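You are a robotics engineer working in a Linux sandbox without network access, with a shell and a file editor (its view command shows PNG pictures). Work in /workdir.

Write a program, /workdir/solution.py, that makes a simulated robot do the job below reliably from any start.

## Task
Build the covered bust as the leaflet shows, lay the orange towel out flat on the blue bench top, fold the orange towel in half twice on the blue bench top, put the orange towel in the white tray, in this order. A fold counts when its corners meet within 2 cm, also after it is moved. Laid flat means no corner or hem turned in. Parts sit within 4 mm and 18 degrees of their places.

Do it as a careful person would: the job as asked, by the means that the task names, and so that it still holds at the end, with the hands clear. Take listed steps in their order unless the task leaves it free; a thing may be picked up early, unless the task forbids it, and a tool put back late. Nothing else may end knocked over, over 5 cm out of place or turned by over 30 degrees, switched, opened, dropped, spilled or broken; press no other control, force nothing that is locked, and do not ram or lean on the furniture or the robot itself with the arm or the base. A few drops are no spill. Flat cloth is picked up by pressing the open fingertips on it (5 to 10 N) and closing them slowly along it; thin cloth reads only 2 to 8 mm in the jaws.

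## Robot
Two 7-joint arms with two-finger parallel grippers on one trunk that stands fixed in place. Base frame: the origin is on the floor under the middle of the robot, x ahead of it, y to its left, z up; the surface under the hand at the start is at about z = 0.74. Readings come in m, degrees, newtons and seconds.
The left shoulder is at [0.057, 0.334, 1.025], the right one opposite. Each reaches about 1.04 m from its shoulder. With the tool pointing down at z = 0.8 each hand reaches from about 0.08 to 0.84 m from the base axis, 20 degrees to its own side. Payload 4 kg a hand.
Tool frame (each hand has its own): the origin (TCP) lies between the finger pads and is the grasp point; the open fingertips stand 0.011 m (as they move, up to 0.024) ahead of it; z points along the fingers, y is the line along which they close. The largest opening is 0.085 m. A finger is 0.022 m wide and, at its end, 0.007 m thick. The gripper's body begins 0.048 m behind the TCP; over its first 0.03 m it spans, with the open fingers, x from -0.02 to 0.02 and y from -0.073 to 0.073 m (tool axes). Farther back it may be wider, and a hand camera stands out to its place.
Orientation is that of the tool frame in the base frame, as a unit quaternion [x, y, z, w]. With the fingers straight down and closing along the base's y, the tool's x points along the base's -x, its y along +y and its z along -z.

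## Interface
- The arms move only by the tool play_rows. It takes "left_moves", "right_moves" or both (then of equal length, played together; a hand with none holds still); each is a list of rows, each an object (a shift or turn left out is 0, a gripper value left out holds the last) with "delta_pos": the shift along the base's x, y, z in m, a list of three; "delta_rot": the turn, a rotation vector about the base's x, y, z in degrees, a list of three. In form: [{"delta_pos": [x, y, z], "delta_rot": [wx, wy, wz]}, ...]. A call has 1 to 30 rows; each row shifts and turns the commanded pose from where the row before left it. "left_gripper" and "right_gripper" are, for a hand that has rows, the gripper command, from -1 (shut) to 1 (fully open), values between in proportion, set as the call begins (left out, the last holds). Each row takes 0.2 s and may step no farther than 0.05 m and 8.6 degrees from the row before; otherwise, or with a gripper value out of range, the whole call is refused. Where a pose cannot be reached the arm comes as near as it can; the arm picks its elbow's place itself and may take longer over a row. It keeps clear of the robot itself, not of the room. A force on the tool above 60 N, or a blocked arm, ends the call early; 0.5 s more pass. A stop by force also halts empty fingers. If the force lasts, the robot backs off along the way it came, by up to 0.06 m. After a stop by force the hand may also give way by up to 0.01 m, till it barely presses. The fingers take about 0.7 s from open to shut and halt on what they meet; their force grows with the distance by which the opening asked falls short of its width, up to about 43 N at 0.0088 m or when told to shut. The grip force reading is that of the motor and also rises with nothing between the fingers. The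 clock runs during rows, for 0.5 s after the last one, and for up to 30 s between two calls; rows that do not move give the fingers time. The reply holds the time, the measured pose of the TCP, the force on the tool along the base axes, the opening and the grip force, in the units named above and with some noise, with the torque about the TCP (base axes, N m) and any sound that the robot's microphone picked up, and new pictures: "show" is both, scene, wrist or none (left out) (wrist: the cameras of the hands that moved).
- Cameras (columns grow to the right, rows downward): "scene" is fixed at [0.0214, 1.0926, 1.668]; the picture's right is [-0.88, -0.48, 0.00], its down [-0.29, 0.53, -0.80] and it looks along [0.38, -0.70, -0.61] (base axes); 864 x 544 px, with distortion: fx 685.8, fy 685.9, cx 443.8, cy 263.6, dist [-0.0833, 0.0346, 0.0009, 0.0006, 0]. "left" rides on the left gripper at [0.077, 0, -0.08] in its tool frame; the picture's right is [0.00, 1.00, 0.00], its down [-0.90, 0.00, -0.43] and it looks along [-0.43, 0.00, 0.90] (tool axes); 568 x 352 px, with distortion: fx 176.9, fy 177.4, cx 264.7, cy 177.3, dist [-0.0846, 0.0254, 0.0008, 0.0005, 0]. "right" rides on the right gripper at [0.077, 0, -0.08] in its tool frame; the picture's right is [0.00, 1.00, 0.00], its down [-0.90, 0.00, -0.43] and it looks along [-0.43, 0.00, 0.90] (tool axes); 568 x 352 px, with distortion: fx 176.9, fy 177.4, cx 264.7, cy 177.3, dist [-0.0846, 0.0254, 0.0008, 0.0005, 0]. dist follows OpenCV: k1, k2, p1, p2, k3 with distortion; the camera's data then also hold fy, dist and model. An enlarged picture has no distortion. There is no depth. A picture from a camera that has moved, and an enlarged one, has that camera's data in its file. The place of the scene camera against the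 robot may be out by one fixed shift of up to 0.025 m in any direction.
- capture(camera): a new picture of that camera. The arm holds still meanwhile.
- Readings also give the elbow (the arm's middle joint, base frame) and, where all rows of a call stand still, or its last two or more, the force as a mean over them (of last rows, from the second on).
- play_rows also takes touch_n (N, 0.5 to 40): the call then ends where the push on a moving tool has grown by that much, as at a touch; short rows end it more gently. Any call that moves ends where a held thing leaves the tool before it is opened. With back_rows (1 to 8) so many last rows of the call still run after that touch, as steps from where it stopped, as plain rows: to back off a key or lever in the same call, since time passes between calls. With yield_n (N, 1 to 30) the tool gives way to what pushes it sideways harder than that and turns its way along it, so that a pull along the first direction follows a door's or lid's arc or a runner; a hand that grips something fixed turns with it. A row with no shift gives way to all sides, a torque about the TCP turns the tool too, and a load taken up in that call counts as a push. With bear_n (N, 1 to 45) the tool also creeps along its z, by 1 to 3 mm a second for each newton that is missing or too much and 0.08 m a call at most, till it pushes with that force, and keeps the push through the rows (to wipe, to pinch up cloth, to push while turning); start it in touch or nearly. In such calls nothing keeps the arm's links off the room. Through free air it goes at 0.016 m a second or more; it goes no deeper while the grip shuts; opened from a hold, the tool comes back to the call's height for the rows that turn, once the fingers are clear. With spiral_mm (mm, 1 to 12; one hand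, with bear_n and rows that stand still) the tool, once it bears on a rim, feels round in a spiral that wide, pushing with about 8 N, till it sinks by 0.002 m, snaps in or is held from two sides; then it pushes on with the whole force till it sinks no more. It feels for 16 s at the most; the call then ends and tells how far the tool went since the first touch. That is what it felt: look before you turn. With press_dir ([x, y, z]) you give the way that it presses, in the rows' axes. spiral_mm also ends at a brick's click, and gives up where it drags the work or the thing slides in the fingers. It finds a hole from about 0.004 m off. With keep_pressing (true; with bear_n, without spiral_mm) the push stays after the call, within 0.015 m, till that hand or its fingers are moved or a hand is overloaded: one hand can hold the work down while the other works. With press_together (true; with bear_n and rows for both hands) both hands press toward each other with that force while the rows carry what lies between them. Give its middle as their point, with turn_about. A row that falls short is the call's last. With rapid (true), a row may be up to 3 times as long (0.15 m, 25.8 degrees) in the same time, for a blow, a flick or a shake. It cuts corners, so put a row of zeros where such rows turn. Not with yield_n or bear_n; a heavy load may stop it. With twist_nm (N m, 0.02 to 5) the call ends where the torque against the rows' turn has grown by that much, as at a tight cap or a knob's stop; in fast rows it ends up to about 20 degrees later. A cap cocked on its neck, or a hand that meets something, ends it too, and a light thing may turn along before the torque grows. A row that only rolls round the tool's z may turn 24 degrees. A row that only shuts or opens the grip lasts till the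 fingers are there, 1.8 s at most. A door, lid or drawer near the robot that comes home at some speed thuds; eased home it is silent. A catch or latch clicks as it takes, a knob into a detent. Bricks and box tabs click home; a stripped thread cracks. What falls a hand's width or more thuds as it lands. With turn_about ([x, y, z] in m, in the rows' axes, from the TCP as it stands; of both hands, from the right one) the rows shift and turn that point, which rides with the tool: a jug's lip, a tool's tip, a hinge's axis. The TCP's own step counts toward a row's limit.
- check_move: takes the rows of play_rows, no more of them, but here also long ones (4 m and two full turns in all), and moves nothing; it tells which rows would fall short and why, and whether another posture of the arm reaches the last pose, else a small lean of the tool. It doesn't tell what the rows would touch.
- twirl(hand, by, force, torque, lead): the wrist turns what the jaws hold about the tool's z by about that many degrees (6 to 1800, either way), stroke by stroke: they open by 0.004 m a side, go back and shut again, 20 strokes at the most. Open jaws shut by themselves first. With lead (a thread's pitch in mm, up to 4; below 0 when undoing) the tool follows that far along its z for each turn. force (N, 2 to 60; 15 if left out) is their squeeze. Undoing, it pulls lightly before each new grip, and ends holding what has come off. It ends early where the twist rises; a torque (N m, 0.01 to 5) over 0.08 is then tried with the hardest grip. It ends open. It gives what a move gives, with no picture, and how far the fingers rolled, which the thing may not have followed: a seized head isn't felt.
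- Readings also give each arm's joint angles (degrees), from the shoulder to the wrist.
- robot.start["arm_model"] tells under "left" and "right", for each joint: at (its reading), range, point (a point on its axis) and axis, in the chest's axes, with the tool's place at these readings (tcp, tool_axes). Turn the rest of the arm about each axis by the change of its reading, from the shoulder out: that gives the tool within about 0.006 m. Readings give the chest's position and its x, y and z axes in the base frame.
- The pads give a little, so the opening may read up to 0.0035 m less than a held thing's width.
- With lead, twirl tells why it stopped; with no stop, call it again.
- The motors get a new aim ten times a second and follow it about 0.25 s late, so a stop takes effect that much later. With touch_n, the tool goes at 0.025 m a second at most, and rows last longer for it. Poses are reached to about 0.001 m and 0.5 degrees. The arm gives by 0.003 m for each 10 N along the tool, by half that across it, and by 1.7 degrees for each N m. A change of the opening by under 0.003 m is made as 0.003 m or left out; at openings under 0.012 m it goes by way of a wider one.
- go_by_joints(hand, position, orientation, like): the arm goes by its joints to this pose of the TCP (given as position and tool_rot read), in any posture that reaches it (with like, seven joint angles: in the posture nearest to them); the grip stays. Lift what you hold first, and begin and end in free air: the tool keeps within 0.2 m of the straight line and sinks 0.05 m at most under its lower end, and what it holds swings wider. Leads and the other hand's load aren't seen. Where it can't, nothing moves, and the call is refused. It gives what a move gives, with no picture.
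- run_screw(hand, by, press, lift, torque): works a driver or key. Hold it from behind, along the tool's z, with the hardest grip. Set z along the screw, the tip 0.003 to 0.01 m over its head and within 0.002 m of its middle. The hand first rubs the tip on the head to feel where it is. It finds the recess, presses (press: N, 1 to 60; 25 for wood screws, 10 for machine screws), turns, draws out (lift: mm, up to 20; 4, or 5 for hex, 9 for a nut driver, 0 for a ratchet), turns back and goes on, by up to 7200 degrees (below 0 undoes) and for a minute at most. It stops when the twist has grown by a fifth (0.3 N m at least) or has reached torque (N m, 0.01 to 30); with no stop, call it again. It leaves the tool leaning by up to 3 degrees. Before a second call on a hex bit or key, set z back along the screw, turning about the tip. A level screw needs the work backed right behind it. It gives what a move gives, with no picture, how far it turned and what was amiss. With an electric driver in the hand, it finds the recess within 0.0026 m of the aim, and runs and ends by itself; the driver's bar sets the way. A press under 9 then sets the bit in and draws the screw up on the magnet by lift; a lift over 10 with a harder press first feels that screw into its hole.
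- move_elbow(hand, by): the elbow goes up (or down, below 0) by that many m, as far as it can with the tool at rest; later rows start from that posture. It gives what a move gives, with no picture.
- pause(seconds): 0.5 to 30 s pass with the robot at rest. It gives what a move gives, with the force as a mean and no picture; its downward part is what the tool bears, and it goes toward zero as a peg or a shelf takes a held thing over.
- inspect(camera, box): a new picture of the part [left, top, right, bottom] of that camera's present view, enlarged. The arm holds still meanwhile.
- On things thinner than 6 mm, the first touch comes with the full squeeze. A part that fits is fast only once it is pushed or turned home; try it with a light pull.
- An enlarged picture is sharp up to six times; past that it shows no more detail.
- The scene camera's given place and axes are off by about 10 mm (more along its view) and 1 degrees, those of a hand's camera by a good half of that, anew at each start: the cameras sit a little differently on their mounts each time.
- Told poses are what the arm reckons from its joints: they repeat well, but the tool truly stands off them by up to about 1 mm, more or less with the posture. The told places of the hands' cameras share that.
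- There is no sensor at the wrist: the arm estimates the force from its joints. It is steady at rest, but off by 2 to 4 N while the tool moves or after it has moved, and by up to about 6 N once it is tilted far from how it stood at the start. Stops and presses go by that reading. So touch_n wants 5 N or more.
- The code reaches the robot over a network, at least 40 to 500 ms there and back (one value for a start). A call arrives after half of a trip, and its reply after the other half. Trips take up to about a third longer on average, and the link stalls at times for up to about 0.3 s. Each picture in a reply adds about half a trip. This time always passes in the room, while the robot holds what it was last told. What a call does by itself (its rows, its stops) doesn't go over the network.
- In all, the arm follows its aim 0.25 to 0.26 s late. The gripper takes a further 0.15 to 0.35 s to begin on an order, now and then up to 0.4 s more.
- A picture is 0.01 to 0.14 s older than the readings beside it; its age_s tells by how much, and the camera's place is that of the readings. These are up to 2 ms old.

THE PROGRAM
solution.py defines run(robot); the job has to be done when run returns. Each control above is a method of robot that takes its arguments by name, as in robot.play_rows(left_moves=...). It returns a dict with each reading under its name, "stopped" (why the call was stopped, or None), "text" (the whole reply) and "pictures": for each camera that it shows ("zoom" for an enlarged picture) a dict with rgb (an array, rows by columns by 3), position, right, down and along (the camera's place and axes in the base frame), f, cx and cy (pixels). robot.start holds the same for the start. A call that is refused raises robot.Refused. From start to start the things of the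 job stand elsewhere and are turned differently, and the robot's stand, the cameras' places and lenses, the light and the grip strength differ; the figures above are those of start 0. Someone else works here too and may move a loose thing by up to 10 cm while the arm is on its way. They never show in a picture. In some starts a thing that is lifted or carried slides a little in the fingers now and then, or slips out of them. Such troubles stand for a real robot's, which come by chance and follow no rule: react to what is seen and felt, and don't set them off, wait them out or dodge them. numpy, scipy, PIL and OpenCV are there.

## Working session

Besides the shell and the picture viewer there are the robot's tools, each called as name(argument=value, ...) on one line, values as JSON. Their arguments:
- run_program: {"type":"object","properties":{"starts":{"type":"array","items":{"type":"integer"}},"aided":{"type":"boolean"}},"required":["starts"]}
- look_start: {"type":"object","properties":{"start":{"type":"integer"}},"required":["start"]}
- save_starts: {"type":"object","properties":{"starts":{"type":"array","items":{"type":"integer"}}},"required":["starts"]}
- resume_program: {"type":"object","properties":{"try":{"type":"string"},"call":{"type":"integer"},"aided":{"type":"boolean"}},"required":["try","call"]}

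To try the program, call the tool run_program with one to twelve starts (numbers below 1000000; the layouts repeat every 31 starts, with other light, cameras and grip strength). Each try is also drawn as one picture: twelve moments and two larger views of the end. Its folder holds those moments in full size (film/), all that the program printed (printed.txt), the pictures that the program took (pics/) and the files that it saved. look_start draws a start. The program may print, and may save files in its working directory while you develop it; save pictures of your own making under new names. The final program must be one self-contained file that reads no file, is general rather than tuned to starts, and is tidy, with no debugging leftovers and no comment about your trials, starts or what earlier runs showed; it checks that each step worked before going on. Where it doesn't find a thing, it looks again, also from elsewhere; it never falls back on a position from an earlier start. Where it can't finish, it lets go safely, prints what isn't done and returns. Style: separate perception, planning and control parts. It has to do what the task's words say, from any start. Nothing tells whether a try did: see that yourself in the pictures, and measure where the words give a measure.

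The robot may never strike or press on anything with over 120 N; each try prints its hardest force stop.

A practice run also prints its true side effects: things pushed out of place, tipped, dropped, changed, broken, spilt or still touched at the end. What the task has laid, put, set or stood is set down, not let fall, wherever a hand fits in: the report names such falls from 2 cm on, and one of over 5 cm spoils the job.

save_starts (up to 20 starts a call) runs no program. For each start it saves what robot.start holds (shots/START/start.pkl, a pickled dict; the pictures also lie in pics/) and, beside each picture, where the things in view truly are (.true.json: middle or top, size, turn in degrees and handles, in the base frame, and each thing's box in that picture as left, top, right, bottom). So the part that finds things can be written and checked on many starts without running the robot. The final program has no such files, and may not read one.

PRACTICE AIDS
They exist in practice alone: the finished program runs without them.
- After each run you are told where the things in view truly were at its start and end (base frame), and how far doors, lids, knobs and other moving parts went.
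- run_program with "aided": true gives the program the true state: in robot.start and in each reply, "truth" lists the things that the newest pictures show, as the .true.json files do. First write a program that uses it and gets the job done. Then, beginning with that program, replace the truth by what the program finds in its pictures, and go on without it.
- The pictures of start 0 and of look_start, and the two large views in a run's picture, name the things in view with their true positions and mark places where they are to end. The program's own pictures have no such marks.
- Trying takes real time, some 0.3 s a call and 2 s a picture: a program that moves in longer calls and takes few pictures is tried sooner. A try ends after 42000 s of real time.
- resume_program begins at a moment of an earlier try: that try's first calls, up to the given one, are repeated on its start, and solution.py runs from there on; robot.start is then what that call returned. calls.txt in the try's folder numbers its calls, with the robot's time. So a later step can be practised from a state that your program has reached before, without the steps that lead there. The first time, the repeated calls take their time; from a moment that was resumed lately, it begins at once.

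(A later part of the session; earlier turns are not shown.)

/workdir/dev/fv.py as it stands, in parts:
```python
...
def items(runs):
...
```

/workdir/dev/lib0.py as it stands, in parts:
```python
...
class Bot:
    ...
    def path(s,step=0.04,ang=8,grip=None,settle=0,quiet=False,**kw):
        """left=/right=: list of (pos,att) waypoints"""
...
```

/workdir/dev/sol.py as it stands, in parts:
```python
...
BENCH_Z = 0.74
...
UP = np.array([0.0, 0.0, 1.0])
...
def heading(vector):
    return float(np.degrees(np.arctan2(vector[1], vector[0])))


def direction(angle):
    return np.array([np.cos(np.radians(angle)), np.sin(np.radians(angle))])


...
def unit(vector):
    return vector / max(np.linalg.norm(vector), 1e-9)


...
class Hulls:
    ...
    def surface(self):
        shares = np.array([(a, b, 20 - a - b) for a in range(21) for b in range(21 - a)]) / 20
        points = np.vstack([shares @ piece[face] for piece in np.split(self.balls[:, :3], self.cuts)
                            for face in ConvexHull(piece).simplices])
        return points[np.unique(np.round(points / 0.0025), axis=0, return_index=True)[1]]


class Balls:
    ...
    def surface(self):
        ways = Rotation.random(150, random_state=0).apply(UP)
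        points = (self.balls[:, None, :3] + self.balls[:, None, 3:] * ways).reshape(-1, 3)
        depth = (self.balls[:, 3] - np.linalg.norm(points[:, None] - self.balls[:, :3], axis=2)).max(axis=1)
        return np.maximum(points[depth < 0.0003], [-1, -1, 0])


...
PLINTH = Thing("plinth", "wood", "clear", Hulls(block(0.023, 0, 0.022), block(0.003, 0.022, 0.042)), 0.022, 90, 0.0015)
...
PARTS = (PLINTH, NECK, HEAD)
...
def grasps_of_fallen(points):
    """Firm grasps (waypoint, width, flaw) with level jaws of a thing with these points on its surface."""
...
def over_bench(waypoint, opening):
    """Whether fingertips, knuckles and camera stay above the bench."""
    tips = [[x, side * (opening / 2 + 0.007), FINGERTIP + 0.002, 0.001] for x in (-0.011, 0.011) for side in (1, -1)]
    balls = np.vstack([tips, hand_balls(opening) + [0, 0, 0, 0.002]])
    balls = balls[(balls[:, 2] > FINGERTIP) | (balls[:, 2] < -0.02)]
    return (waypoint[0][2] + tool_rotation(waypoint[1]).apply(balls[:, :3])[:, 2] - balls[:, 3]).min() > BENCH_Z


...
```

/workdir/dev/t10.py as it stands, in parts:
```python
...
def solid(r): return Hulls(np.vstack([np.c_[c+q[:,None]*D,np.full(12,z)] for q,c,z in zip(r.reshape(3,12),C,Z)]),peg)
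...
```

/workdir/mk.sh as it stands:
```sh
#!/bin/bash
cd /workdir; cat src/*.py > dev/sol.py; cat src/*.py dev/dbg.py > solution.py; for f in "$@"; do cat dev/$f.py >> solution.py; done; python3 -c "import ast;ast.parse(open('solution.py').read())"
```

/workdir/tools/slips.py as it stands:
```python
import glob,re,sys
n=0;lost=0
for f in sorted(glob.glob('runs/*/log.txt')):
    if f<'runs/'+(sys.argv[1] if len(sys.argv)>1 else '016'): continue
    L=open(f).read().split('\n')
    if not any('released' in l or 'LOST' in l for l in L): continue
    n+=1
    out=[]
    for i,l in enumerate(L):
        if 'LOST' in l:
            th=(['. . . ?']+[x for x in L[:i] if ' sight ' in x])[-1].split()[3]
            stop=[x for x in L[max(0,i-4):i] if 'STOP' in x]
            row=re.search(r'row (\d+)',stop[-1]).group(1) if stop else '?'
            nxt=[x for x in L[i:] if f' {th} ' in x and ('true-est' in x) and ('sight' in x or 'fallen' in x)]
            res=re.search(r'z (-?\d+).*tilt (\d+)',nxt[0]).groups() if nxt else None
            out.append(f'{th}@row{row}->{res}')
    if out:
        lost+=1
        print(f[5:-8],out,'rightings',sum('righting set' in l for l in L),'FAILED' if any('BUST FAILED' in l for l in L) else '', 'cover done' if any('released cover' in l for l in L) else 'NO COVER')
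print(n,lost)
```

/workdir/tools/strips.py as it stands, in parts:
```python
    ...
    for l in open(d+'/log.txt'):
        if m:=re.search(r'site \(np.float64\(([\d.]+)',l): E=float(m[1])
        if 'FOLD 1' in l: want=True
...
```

View /workdir/view/a.png

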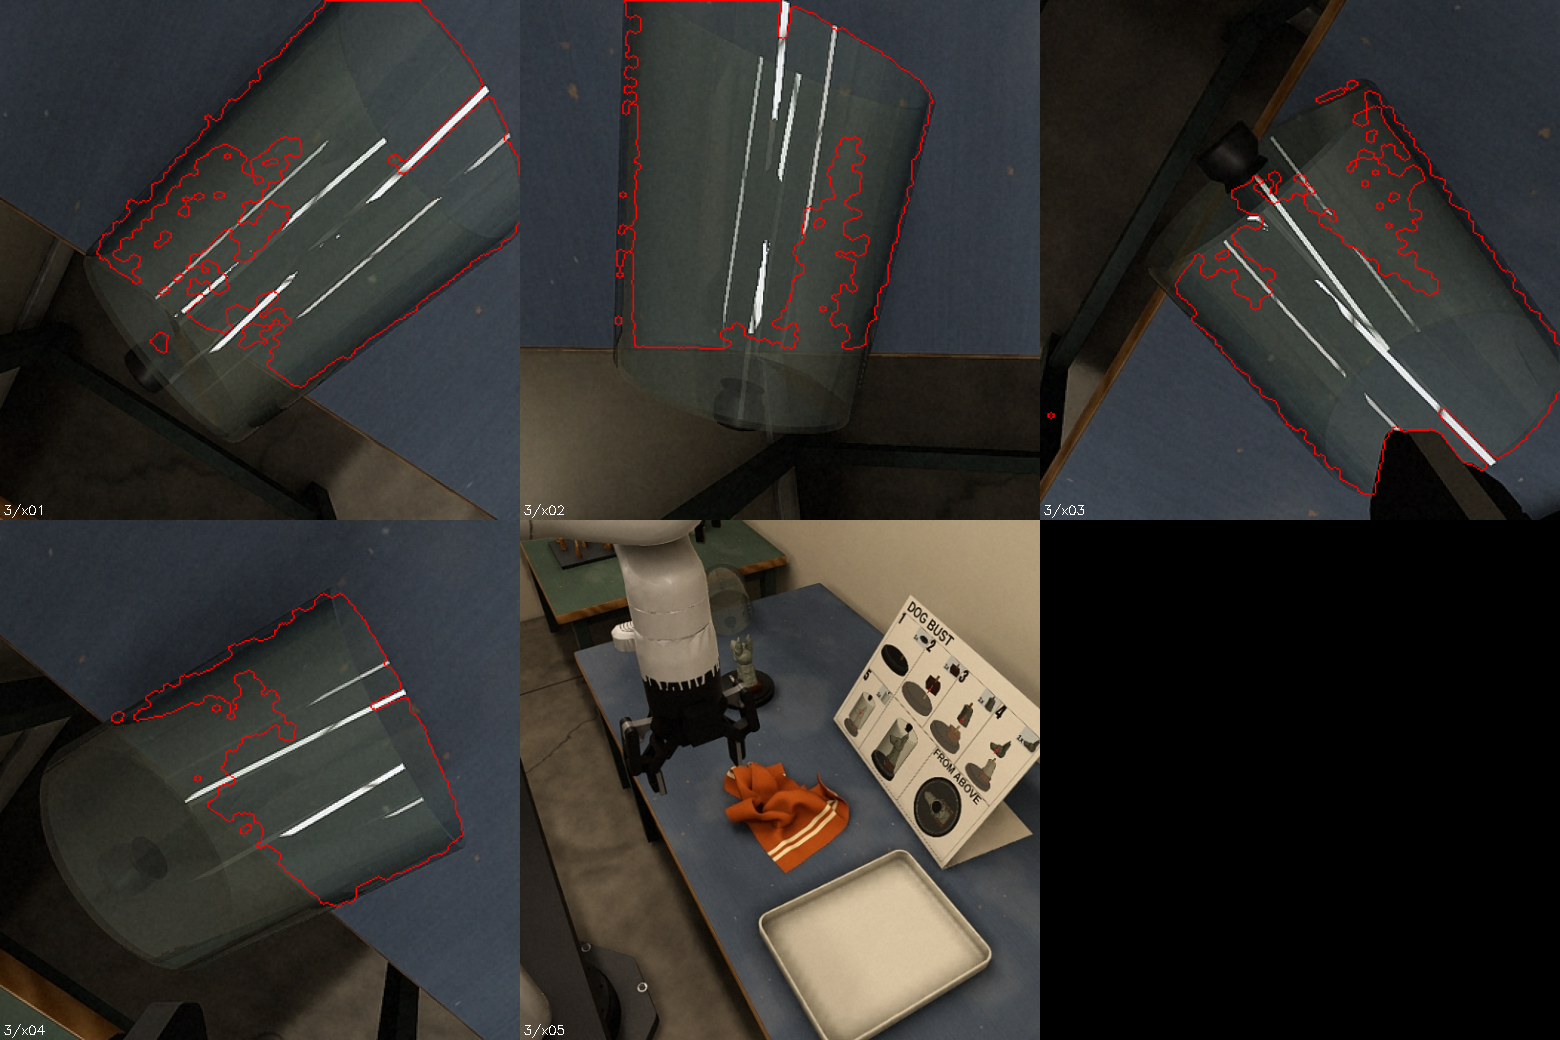

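```bash
cd /workdir
cat > dev/rg.py <<'EOF'
import sys,time;sys.path[:0]=['/workdir/dev']
import sol
sol.debug=lambda *a,**k:None
from sol import *
np.set_printoptions(precision=1,suppress=True,linewidth=200)
def stable(th):
    S=th.solid.surface();h=ConvexHull(S);c=np.median(S,0) if th is not PLINTH else np.array([0,0,.0115]);c=S.mean(0) if th is not PLINTH else c
    W=Rotation.random(3000,random_state=1).apply(UP);out=[]
    V=S[h.vertices]-c
    for w in W[:150]:
        for st in (0.1,0.03,0.01):
            for _ in range(60):
                p=V[np.argmax(V@w)];w=unit(w-st*unit(p-(p@w)*w))
        if w[2]>-0.9: out.append(w)
    U=[]
    for w in out:
        for u in U:
            if u[0]@w>0.96: u[1]+=1;break
        else: U.append([w,1])
    for w,n in sorted(U,key=lambda u:-u[1]):
        R=Rotation.align_vectors([[0,0,-1]],[w])[0];yield w,n,R
def lying(th,R,yaw,spot):
    R=Rotation.from_euler('z',yaw-heading(R.apply(UP)),degrees=True)*R;S=R.apply(th.solid.surface());return R,np.r_[spot-S.mean(0)[:2],BENCH_Z-S[:,2].min()]
if __name__=='__main__':
  for th in PARTS:
    for w,n,R in stable(th):
        R,s=lying(th,R,0,np.array([.55,.3]));t=time.time();g=grasps_of_fallen(R.apply(th.solid.surface())+s)[::2]
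        g=[x for x in g if over_bench(x[0],x[1]+0.018) or over_bench((x[0][0],x[0][1]+[180,0,0]),x[1]+0.018)]
        by={}
        for (p,a),wd,f in g: by.setdefault(int(a[0]),[]).append((round(1000*f,1),round(1000*wd),round(a[1:]@direction(a[0]))))
        print(th.name,w*10,n,f'{time.time()-t:.1f}s',{y:(v[0][:2],min(x[2] for x in v),max(x[2] for x in v)) for y,v in by.items()})
EOF
./mk.sh; python3 dev/rg.py 2>&1 | sed 's/np.float64//g' | cut -c1-520
```

```text
plinth [ 7.1 -0.1  7.1] 18 3.7s {0: (((1.2), 46), -60, 60), 170: (((5.5), 48), -60, 60), 10: (((6.1), 48), -60, 60), 160: (((6.3), 50), -60, 60), 150: (((6.5), 54), -60, 60), 30: (((6.5), 55), -60, 60), 20: (((7.2), 50), -60, 60), 140: (((10.6), 59), -60, 60), 40: (((10.9), 61), -60, 60), 90: (((16.9), 38), 24, 24), 130: (((17.8), 59), -60, 60), 80: (((17.9), 39), -24, -12), 60: (((19.0), 50), -24, -24), 50: (((19.1), 59), -60, 60), 120: (((20.6), 53), 48, 48)}
plinth [-0. 10. -0.] 17 4.5s {0: (((0.7), 46), -60, 60), 20: (((2.0), 50), -60, 60), 160: (((2.1), 50), -60, 60), 60: (((2.3), 49), -60, 60), 90: (((2.7), 22), -60, 60), 120: (((2.7), 49), -60, 60), 10: (((3.5), 48), -60, 60), 170: (((3.6), 48), -60, 60), 50: (((4.1), 48), -60, 60), 130: (((4.1), 49), -60, 60), 100: (((4.6), 43), -60, 60), 150: (((4.7), 51), -60, 60), 30: (((4.7), 51), -60, 60), 80: (((5.1), 43), -60, 60), 140: (((6.3), 48), -60, 60), 70: (((6.4), 24), -60, 60), 110: (((6.7), 45), -60, 60), 40: (((
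plinth [10.  0. -0.] 17 4.2s {0: (((0.8), 46), -60, 60), 160: (((2.1), 50), -60, 60), 120: (((2.3), 49), -60, 60), 20: (((2.3), 50), -60, 60), 60: (((2.6), 49), -60, 60), 90: (((2.7), 22), -60, 60), 10: (((3.5), 48), -60, 60), 170: (((3.6), 48), -60, 60), 130: (((3.8), 48), -60, 60), 100: (((4.3), 43), -60, 60), 50: (((4.5), 49), -60, 60), 150: (((4.8), 51), -60, 60), 30: (((4.8), 51), -60, 60), 80: (((4.9), 43), -60, 60), 40: (((6.2), 48), -60, 60), 110: (((6.6), 24), -60, 60), 70: (((6.7), 45), -60, 60), 140: (((
plinth [  0. -10.   0.] 15 4.2s {0: (((0.8), 46), -60, 60), 160: (((2.0), 50), -60, 60), 20: (((2.2), 50), -60, 60), 60: (((2.4), 49), -60, 60), 120: (((2.9), 49), -60, 60), 90: (((2.9), 22), -60, 60), 10: (((3.4), 48), -60, 60), 170: (((3.6), 48), -60, 60), 50: (((4.1), 49), -60, 60), 30: (((4.7), 51), -60, 60), 150: (((4.7), 51), -60, 60), 80: (((4.9), 44), -60, 60), 130: (((5.0), 49), -60, 60), 100: (((5.1), 43), -60, 60), 110: (((6.4), 24), -60, 60), 140: (((7.2), 48), -60, 60), 70: (((7.4), 45), -60, 60), 40: 
plinth [-7.1 -0.1  7.1] 15 3.7s {0: (((1.3), 46), -60, 60), 170: (((5.5), 48), -60, 60), 10: (((5.7), 48), -60, 60), 30: (((6.4), 54), -60, 60), 150: (((6.5), 55), -60, 60), 20: (((7.3), 50), -60, 60), 160: (((8.1), 50), -60, 60), 140: (((10.9), 59), -60, 60), 40: (((10.9), 59), -60, 60), 90: (((13.9), 37), -36, 12), 50: (((15.0), 49), -60, 60), 110: (((15.5), 49), 60, 60), 130: (((16.7), 59), -60, 60)}
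plinth [-10.   0.  -0.] 12 4.3s {0: (((0.7), 46), -60, 60), 20: (((2.0), 50), -60, 60), 120: (((2.4), 49), -60, 60), 160: (((2.4), 50), -60, 60), 90: (((2.8), 22), -60, 60), 60: (((2.8), 49), -60, 60), 170: (((3.4), 48), -60, 60), 10: (((3.6), 48), -60, 60), 50: (((4.6), 49), -60, 60), 100: (((4.7), 44), -60, 60), 130: (((4.7), 49), -60, 60), 30: (((4.7), 51), -60, 60), 150: (((4.8), 51), -60, 60), 80: (((5.2), 43), -60, 60), 70: (((6.5), 24), -60, 60), 40: (((7.1), 48), -60, 60), 110: (((7.5), 45), -60, 60), 140: 
plinth [ 0.  -7.1  7. ] 11 3.5s {0: (((0.7), 46), -60, 60), 10: (((5.3), 47), -60, 60), 170: (((5.6), 48), -60, 60), 30: (((6.5), 55), -60, 60), 150: (((6.5), 55), -60, 60), 160: (((7.2), 50), -60, 60), 20: (((7.5), 50), -60, 60), 140: (((11.1), 59), -60, 60), 40: (((11.1), 59), -60, 60), 90: (((15.9), 37), -12, 12), 100: (((16.2), 38), -60, 60), 50: (((16.6), 59), -60, 60), 130: (((16.7), 59), -60, 60), 120: (((20.1), 48), 12, 12)}
plinth [-0.1  7.1  7.1] 5 3.4s {0: (((1.2), 46), -60, 60), 10: (((5.6), 48), -60, 60), 170: (((6.1), 48), -60, 60), 20: (((6.3), 50), -60, 60), 30: (((6.4), 54), -60, 60), 150: (((6.5), 55), -60, 60), 160: (((7.0), 50), -60, 60), 40: (((10.7), 59), -60, 60), 140: (((10.9), 59), -60, 60), 90: (((16.9), 38), -24, -24), 50: (((17.8), 59), -60, 60), 100: (((17.9), 39), 24, 24), 120: (((19.0), 50), 24, 24), 130: (((19.1), 59), -60, 60), 60: (((20.5), 53), -48, -48)}
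neck [ 8.  -6.  -0.7] 30 3.8s {60: (((2.1), 58), -60, 60), 70: (((4.5), 52), -60, 60), 130: (((4.6), 64), -60, 60), 90: (((4.6), 48), -60, 60), 80: (((6.0), 49), -60, 60), 10: (((6.2), 37), -60, 60), 50: (((6.2), 57), -60, 60), 100: (((6.3), 50), -60, 60), 110: (((6.5), 52), -60, 60), 0: (((6.5), 8), -60, 60), 20: (((6.9), 34), -60, 60), 120: (((7.2), 58), -60, 60), 170: (((8.4), 9), -60, 60), 160: (((8.5), 44), -60, 60), 30: (((8.6), 45), -60, 60), 40: (((9.4), 45), -60, 60), 150: (((10.1), 47), -60, 36), 140: (((
neck [-3.  -9.4  1.4] 21 4.0s {60: (((0.6), 57), -60, 60), 10: (((2.7), 42), -60, 60), 80: (((3.5), 50), -60, 60), 30: (((4.1), 45), -60, 60), 90: (((4.1), 49), -60, 60), 20: (((4.4), 44), -60, 60), 40: (((5.4), 47), -60, 60), 0: (((5.5), 44), -60, 60), 100: (((5.7), 50), -60, 60), 70: (((5.9), 53), -60, 60), 50: (((6.4), 53), -60, 60), 170: (((6.9), 46), -60, 60), 110: (((7.7), 53), -60, 60), 160: (((8.8), 50), -60, 60), 150: (((9.4), 56), -24, 24), 120: (((9.6), 58), -60, 60), 130: (((10.1), 64), 36, 36)}
neck [-9.5  0.   3. ] 21 3.9s {0: (((0.4), 37), -60, 60), 60: (((3.9), 58), -60, 60), 120: (((4.0), 59), -60, 60), 170: (((5.1), 37), -60, 60), 10: (((5.2), 37), -60, 60), 70: (((5.3), 54), -60, 60), 110: (((6.2), 55), -60, 60), 90: (((6.2), 51), -60, 60), 100: (((6.8), 52), -60, 60), 80: (((6.9), 52), -60, 60), 160: (((7.3), 38), -60, 60), 20: (((8.5), 38), -60, 60), 50: (((9.0), 60), -60, 60), 30: (((9.1), 41), -48, 60), 150: (((9.1), 42), -60, 48), 130: (((9.3), 61), -60, 60), 140: (((11.0), 46), -60, 48), 40: (
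neck [-3.   9.5  1.3] 20 4.1s {120: (((0.6), 57), -60, 60), 160: (((3.2), 44), -60, 60), 170: (((3.8), 41), -60, 60), 90: (((4.0), 49), -60, 60), 150: (((4.6), 45), -60, 60), 100: (((4.7), 50), -60, 60), 0: (((5.6), 44), -60, 60), 110: (((5.6), 53), -60, 60), 80: (((5.7), 50), -60, 60), 140: (((6.2), 47), -60, 60), 10: (((6.5), 46), -60, 60), 130: (((7.2), 53), -60, 60), 70: (((7.8), 53), -60, 60), 20: (((8.7), 50), -60, 60), 30: (((9.1), 56), -24, 12), 50: (((10.1), 64), -36, 12), 60: (((10.3), 57), -60, 60)}
neck [ 6.6  7.5 -0.2] 18 4.0s {170: (((2.0), 41), -60, 60), 120: (((2.1), 57), -60, 60), 90: (((3.0), 48), -60, 60), 0: (((4.7), 40), -60, 60), 160: (((4.9), 44), -60, 60), 100: (((5.2), 49), -60, 60), 150: (((5.3), 46), -60, 60), 110: (((6.0), 53), -60, 60), 80: (((6.6), 50), -60, 60), 10: (((6.6), 45), -60, 60), 50: (((6.7), 64), -60, 60), 140: (((6.7), 48), -60, 60), 70: (((7.4), 51), -60, 60), 130: (((7.7), 57), -60, 60), 20: (((8.2), 49), -60, 60), 60: (((8.9), 57), -60, 60), 30: (((11.5), 52), -60, 60), 40: (
neck [ 2.2 -9.7  0.4] 13 4.2s {60: (((1.1), 56), -60, 60), 10: (((2.7), 41), -60, 60), 90: (((3.1), 48), -60, 60), 20: (((3.7), 43), -60, 60), 80: (((4.2), 50), -60, 60), 30: (((5.4), 45), -60, 60), 70: (((5.5), 52), -60, 60), 0: (((5.8), 44), -60, 60), 100: (((6.0), 50), -60, 60), 170: (((7.7), 45), -60, 60), 110: (((7.8), 51), -60, 60), 40: (((8.0), 46), -60, 60), 130: (((8.8), 64), -60, 60), 160: (((8.9), 49), -60, 60), 50: (((9.0), 56), -60, 60), 120: (((9.5), 58), -60, 60), 150: (((11.4), 56), -60, 36), 140: (
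neck [2.1 9.8 0.5] 12 4.0s {120: (((0.5), 56), -60, 60), 90: (((2.9), 48), -60, 60), 100: (((3.3), 50), -60, 60), 170: (((3.8), 42), -60, 60), 160: (((4.3), 44), -60, 60), 110: (((4.9), 52), -60, 60), 150: (((5.5), 45), -60, 60), 0: (((5.8), 44), -60, 60), 80: (((6.4), 49), -60, 60), 140: (((6.6), 47), -60, 60), 130: (((7.4), 50), -60, 60), 10: (((7.7), 46), -60, 60), 70: (((7.9), 52), -60, 60), 50: (((8.1), 64), -60, 60), 60: (((8.7), 56), -60, 60), 20: (((8.9), 49), -48, 60), 30: (((10.5), 56), -24, 60), 40: (((2
head [ 3.  -9.3  2. ] 53 3.6s {0: (((3.2), 16), -60, 48), 170: (((4.3), 13), -60, 60), 150: (((4.8), 48), -60, 60), 100: (((5.6), 35), -60, 60), 160: (((5.7), 8), -48, 60), 90: (((6.7), 64), -60, 60), 140: (((7.5), 46), -60, 60), 110: (((7.8), 35), -60, 60), 10: (((7.8), 7), -60, 48), 120: (((8.9), 34), -60, 60), 20: (((9.4), 6), -60, 12), 130: (((9.4), 44), -60, 60), 70: (((10.0), 21), -24, 60), 80: (((10.8), 23), -60, 60), 50: (((11.0), 25), 0, 48), 60: (((12.2), 20), -24, 60), 30: (((13.3), 42), -60, 48), 40: ((
head [2.8 9.4 1.7] 49 3.6s {10: (((5.3), 15), -60, 60), 40: (((5.4), 49), -60, 60), 0: (((5.6), 16), -60, 60), 30: (((6.5), 46), -60, 60), 80: (((7.0), 23), -60, 60), 20: (((7.7), 47), -60, 60), 90: (((8.1), 22), -60, 60), 70: (((8.1), 35), -60, 60), 100: (((9.0), 19), -60, 60), 150: (((9.7), 40), -60, 60), 50: (((9.8), 47), -48, 60), 130: (((9.9), 25), -36, 12), 110: (((9.9), 31), -60, 12), 160: (((10.2), 42), -48, -48), 170: (((11.6), 15), -48, 60), 120: (((11.7), 21), -60, 36), 60: (((11.9), 38), -36, 60), 140: 
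head [ 5.8 -0.   8.2] 21 3.9s {0: (((3.3), 39), -60, 60), 170: (((3.5), 39), -60, 60), 150: (((4.7), 41), -60, 60), 10: (((5.0), 40), -60, 60), 40: (((5.4), 42), -60, 60), 160: (((6.0), 40), -60, 60), 20: (((6.6), 39), -60, 60), 30: (((6.9), 41), -60, 60), 50: (((7.8), 42), -60, 60), 60: (((8.0), 35), -60, 60), 70: (((8.7), 44), -60, 60), 130: (((8.7), 47), -60, 60), 140: (((10.0), 40), -60, 60), 110: (((10.2), 43), -60, 60), 80: (((11.3), 35), -48, 60), 120: (((11.9), 44), -60, 60), 100: (((16.2), 42), -60, 60), 9
head [-9.8 -0.4  2.1] 20 3.4s {0: (((3.4), 38), -60, 60), 20: (((4.1), 40), -60, 60), 170: (((4.2), 40), -60, 60), 10: (((4.2), 38), -60, 60), 150: (((4.6), 41), -60, 60), 90: (((4.8), 34), -60, 60), 100: (((5.0), 34), -60, 60), 40: (((5.1), 39), -60, 60), 30: (((5.3), 39), -60, 60), 160: (((5.5), 40), -60, 60), 80: (((5.8), 34), -60, 60), 60: (((6.0), 39), -60, 60), 70: (((6.3), 35), -60, 60), 120: (((6.5), 41), -60, 60), 130: (((6.7), 40), -60, 60), 50: (((6.7), 24), -60, 60), 140: (((7.3), 42), -60, 60), 110: ((
head [-7.6  6.5  0.5] 1 3.4s {90: (((3.3), 63), -60, 60), 80: (((5.5), 34), -60, 60), 50: (((5.5), 41), -60, 60), 70: (((6.2), 34), -60, 60), 10: (((6.5), 14), -60, 60), 0: (((6.7), 12), -60, 60), 60: (((7.2), 33), -60, 60), 100: (((7.7), 64), -60, 60), 20: (((7.9), 39), -60, 60), 40: (((8.1), 40), -60, 60), 160: (((9.0), 39), -60, 36), 30: (((9.4), 45), -60, 60), 170: (((9.9), 13), -60, 60), 110: (((10.3), 21), -60, 60), 150: (((11.0), 41), -60, 60), 120: (((11.7), 22), -60, 60), 130: (((12.4), 62), -60, 60), 140:
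```

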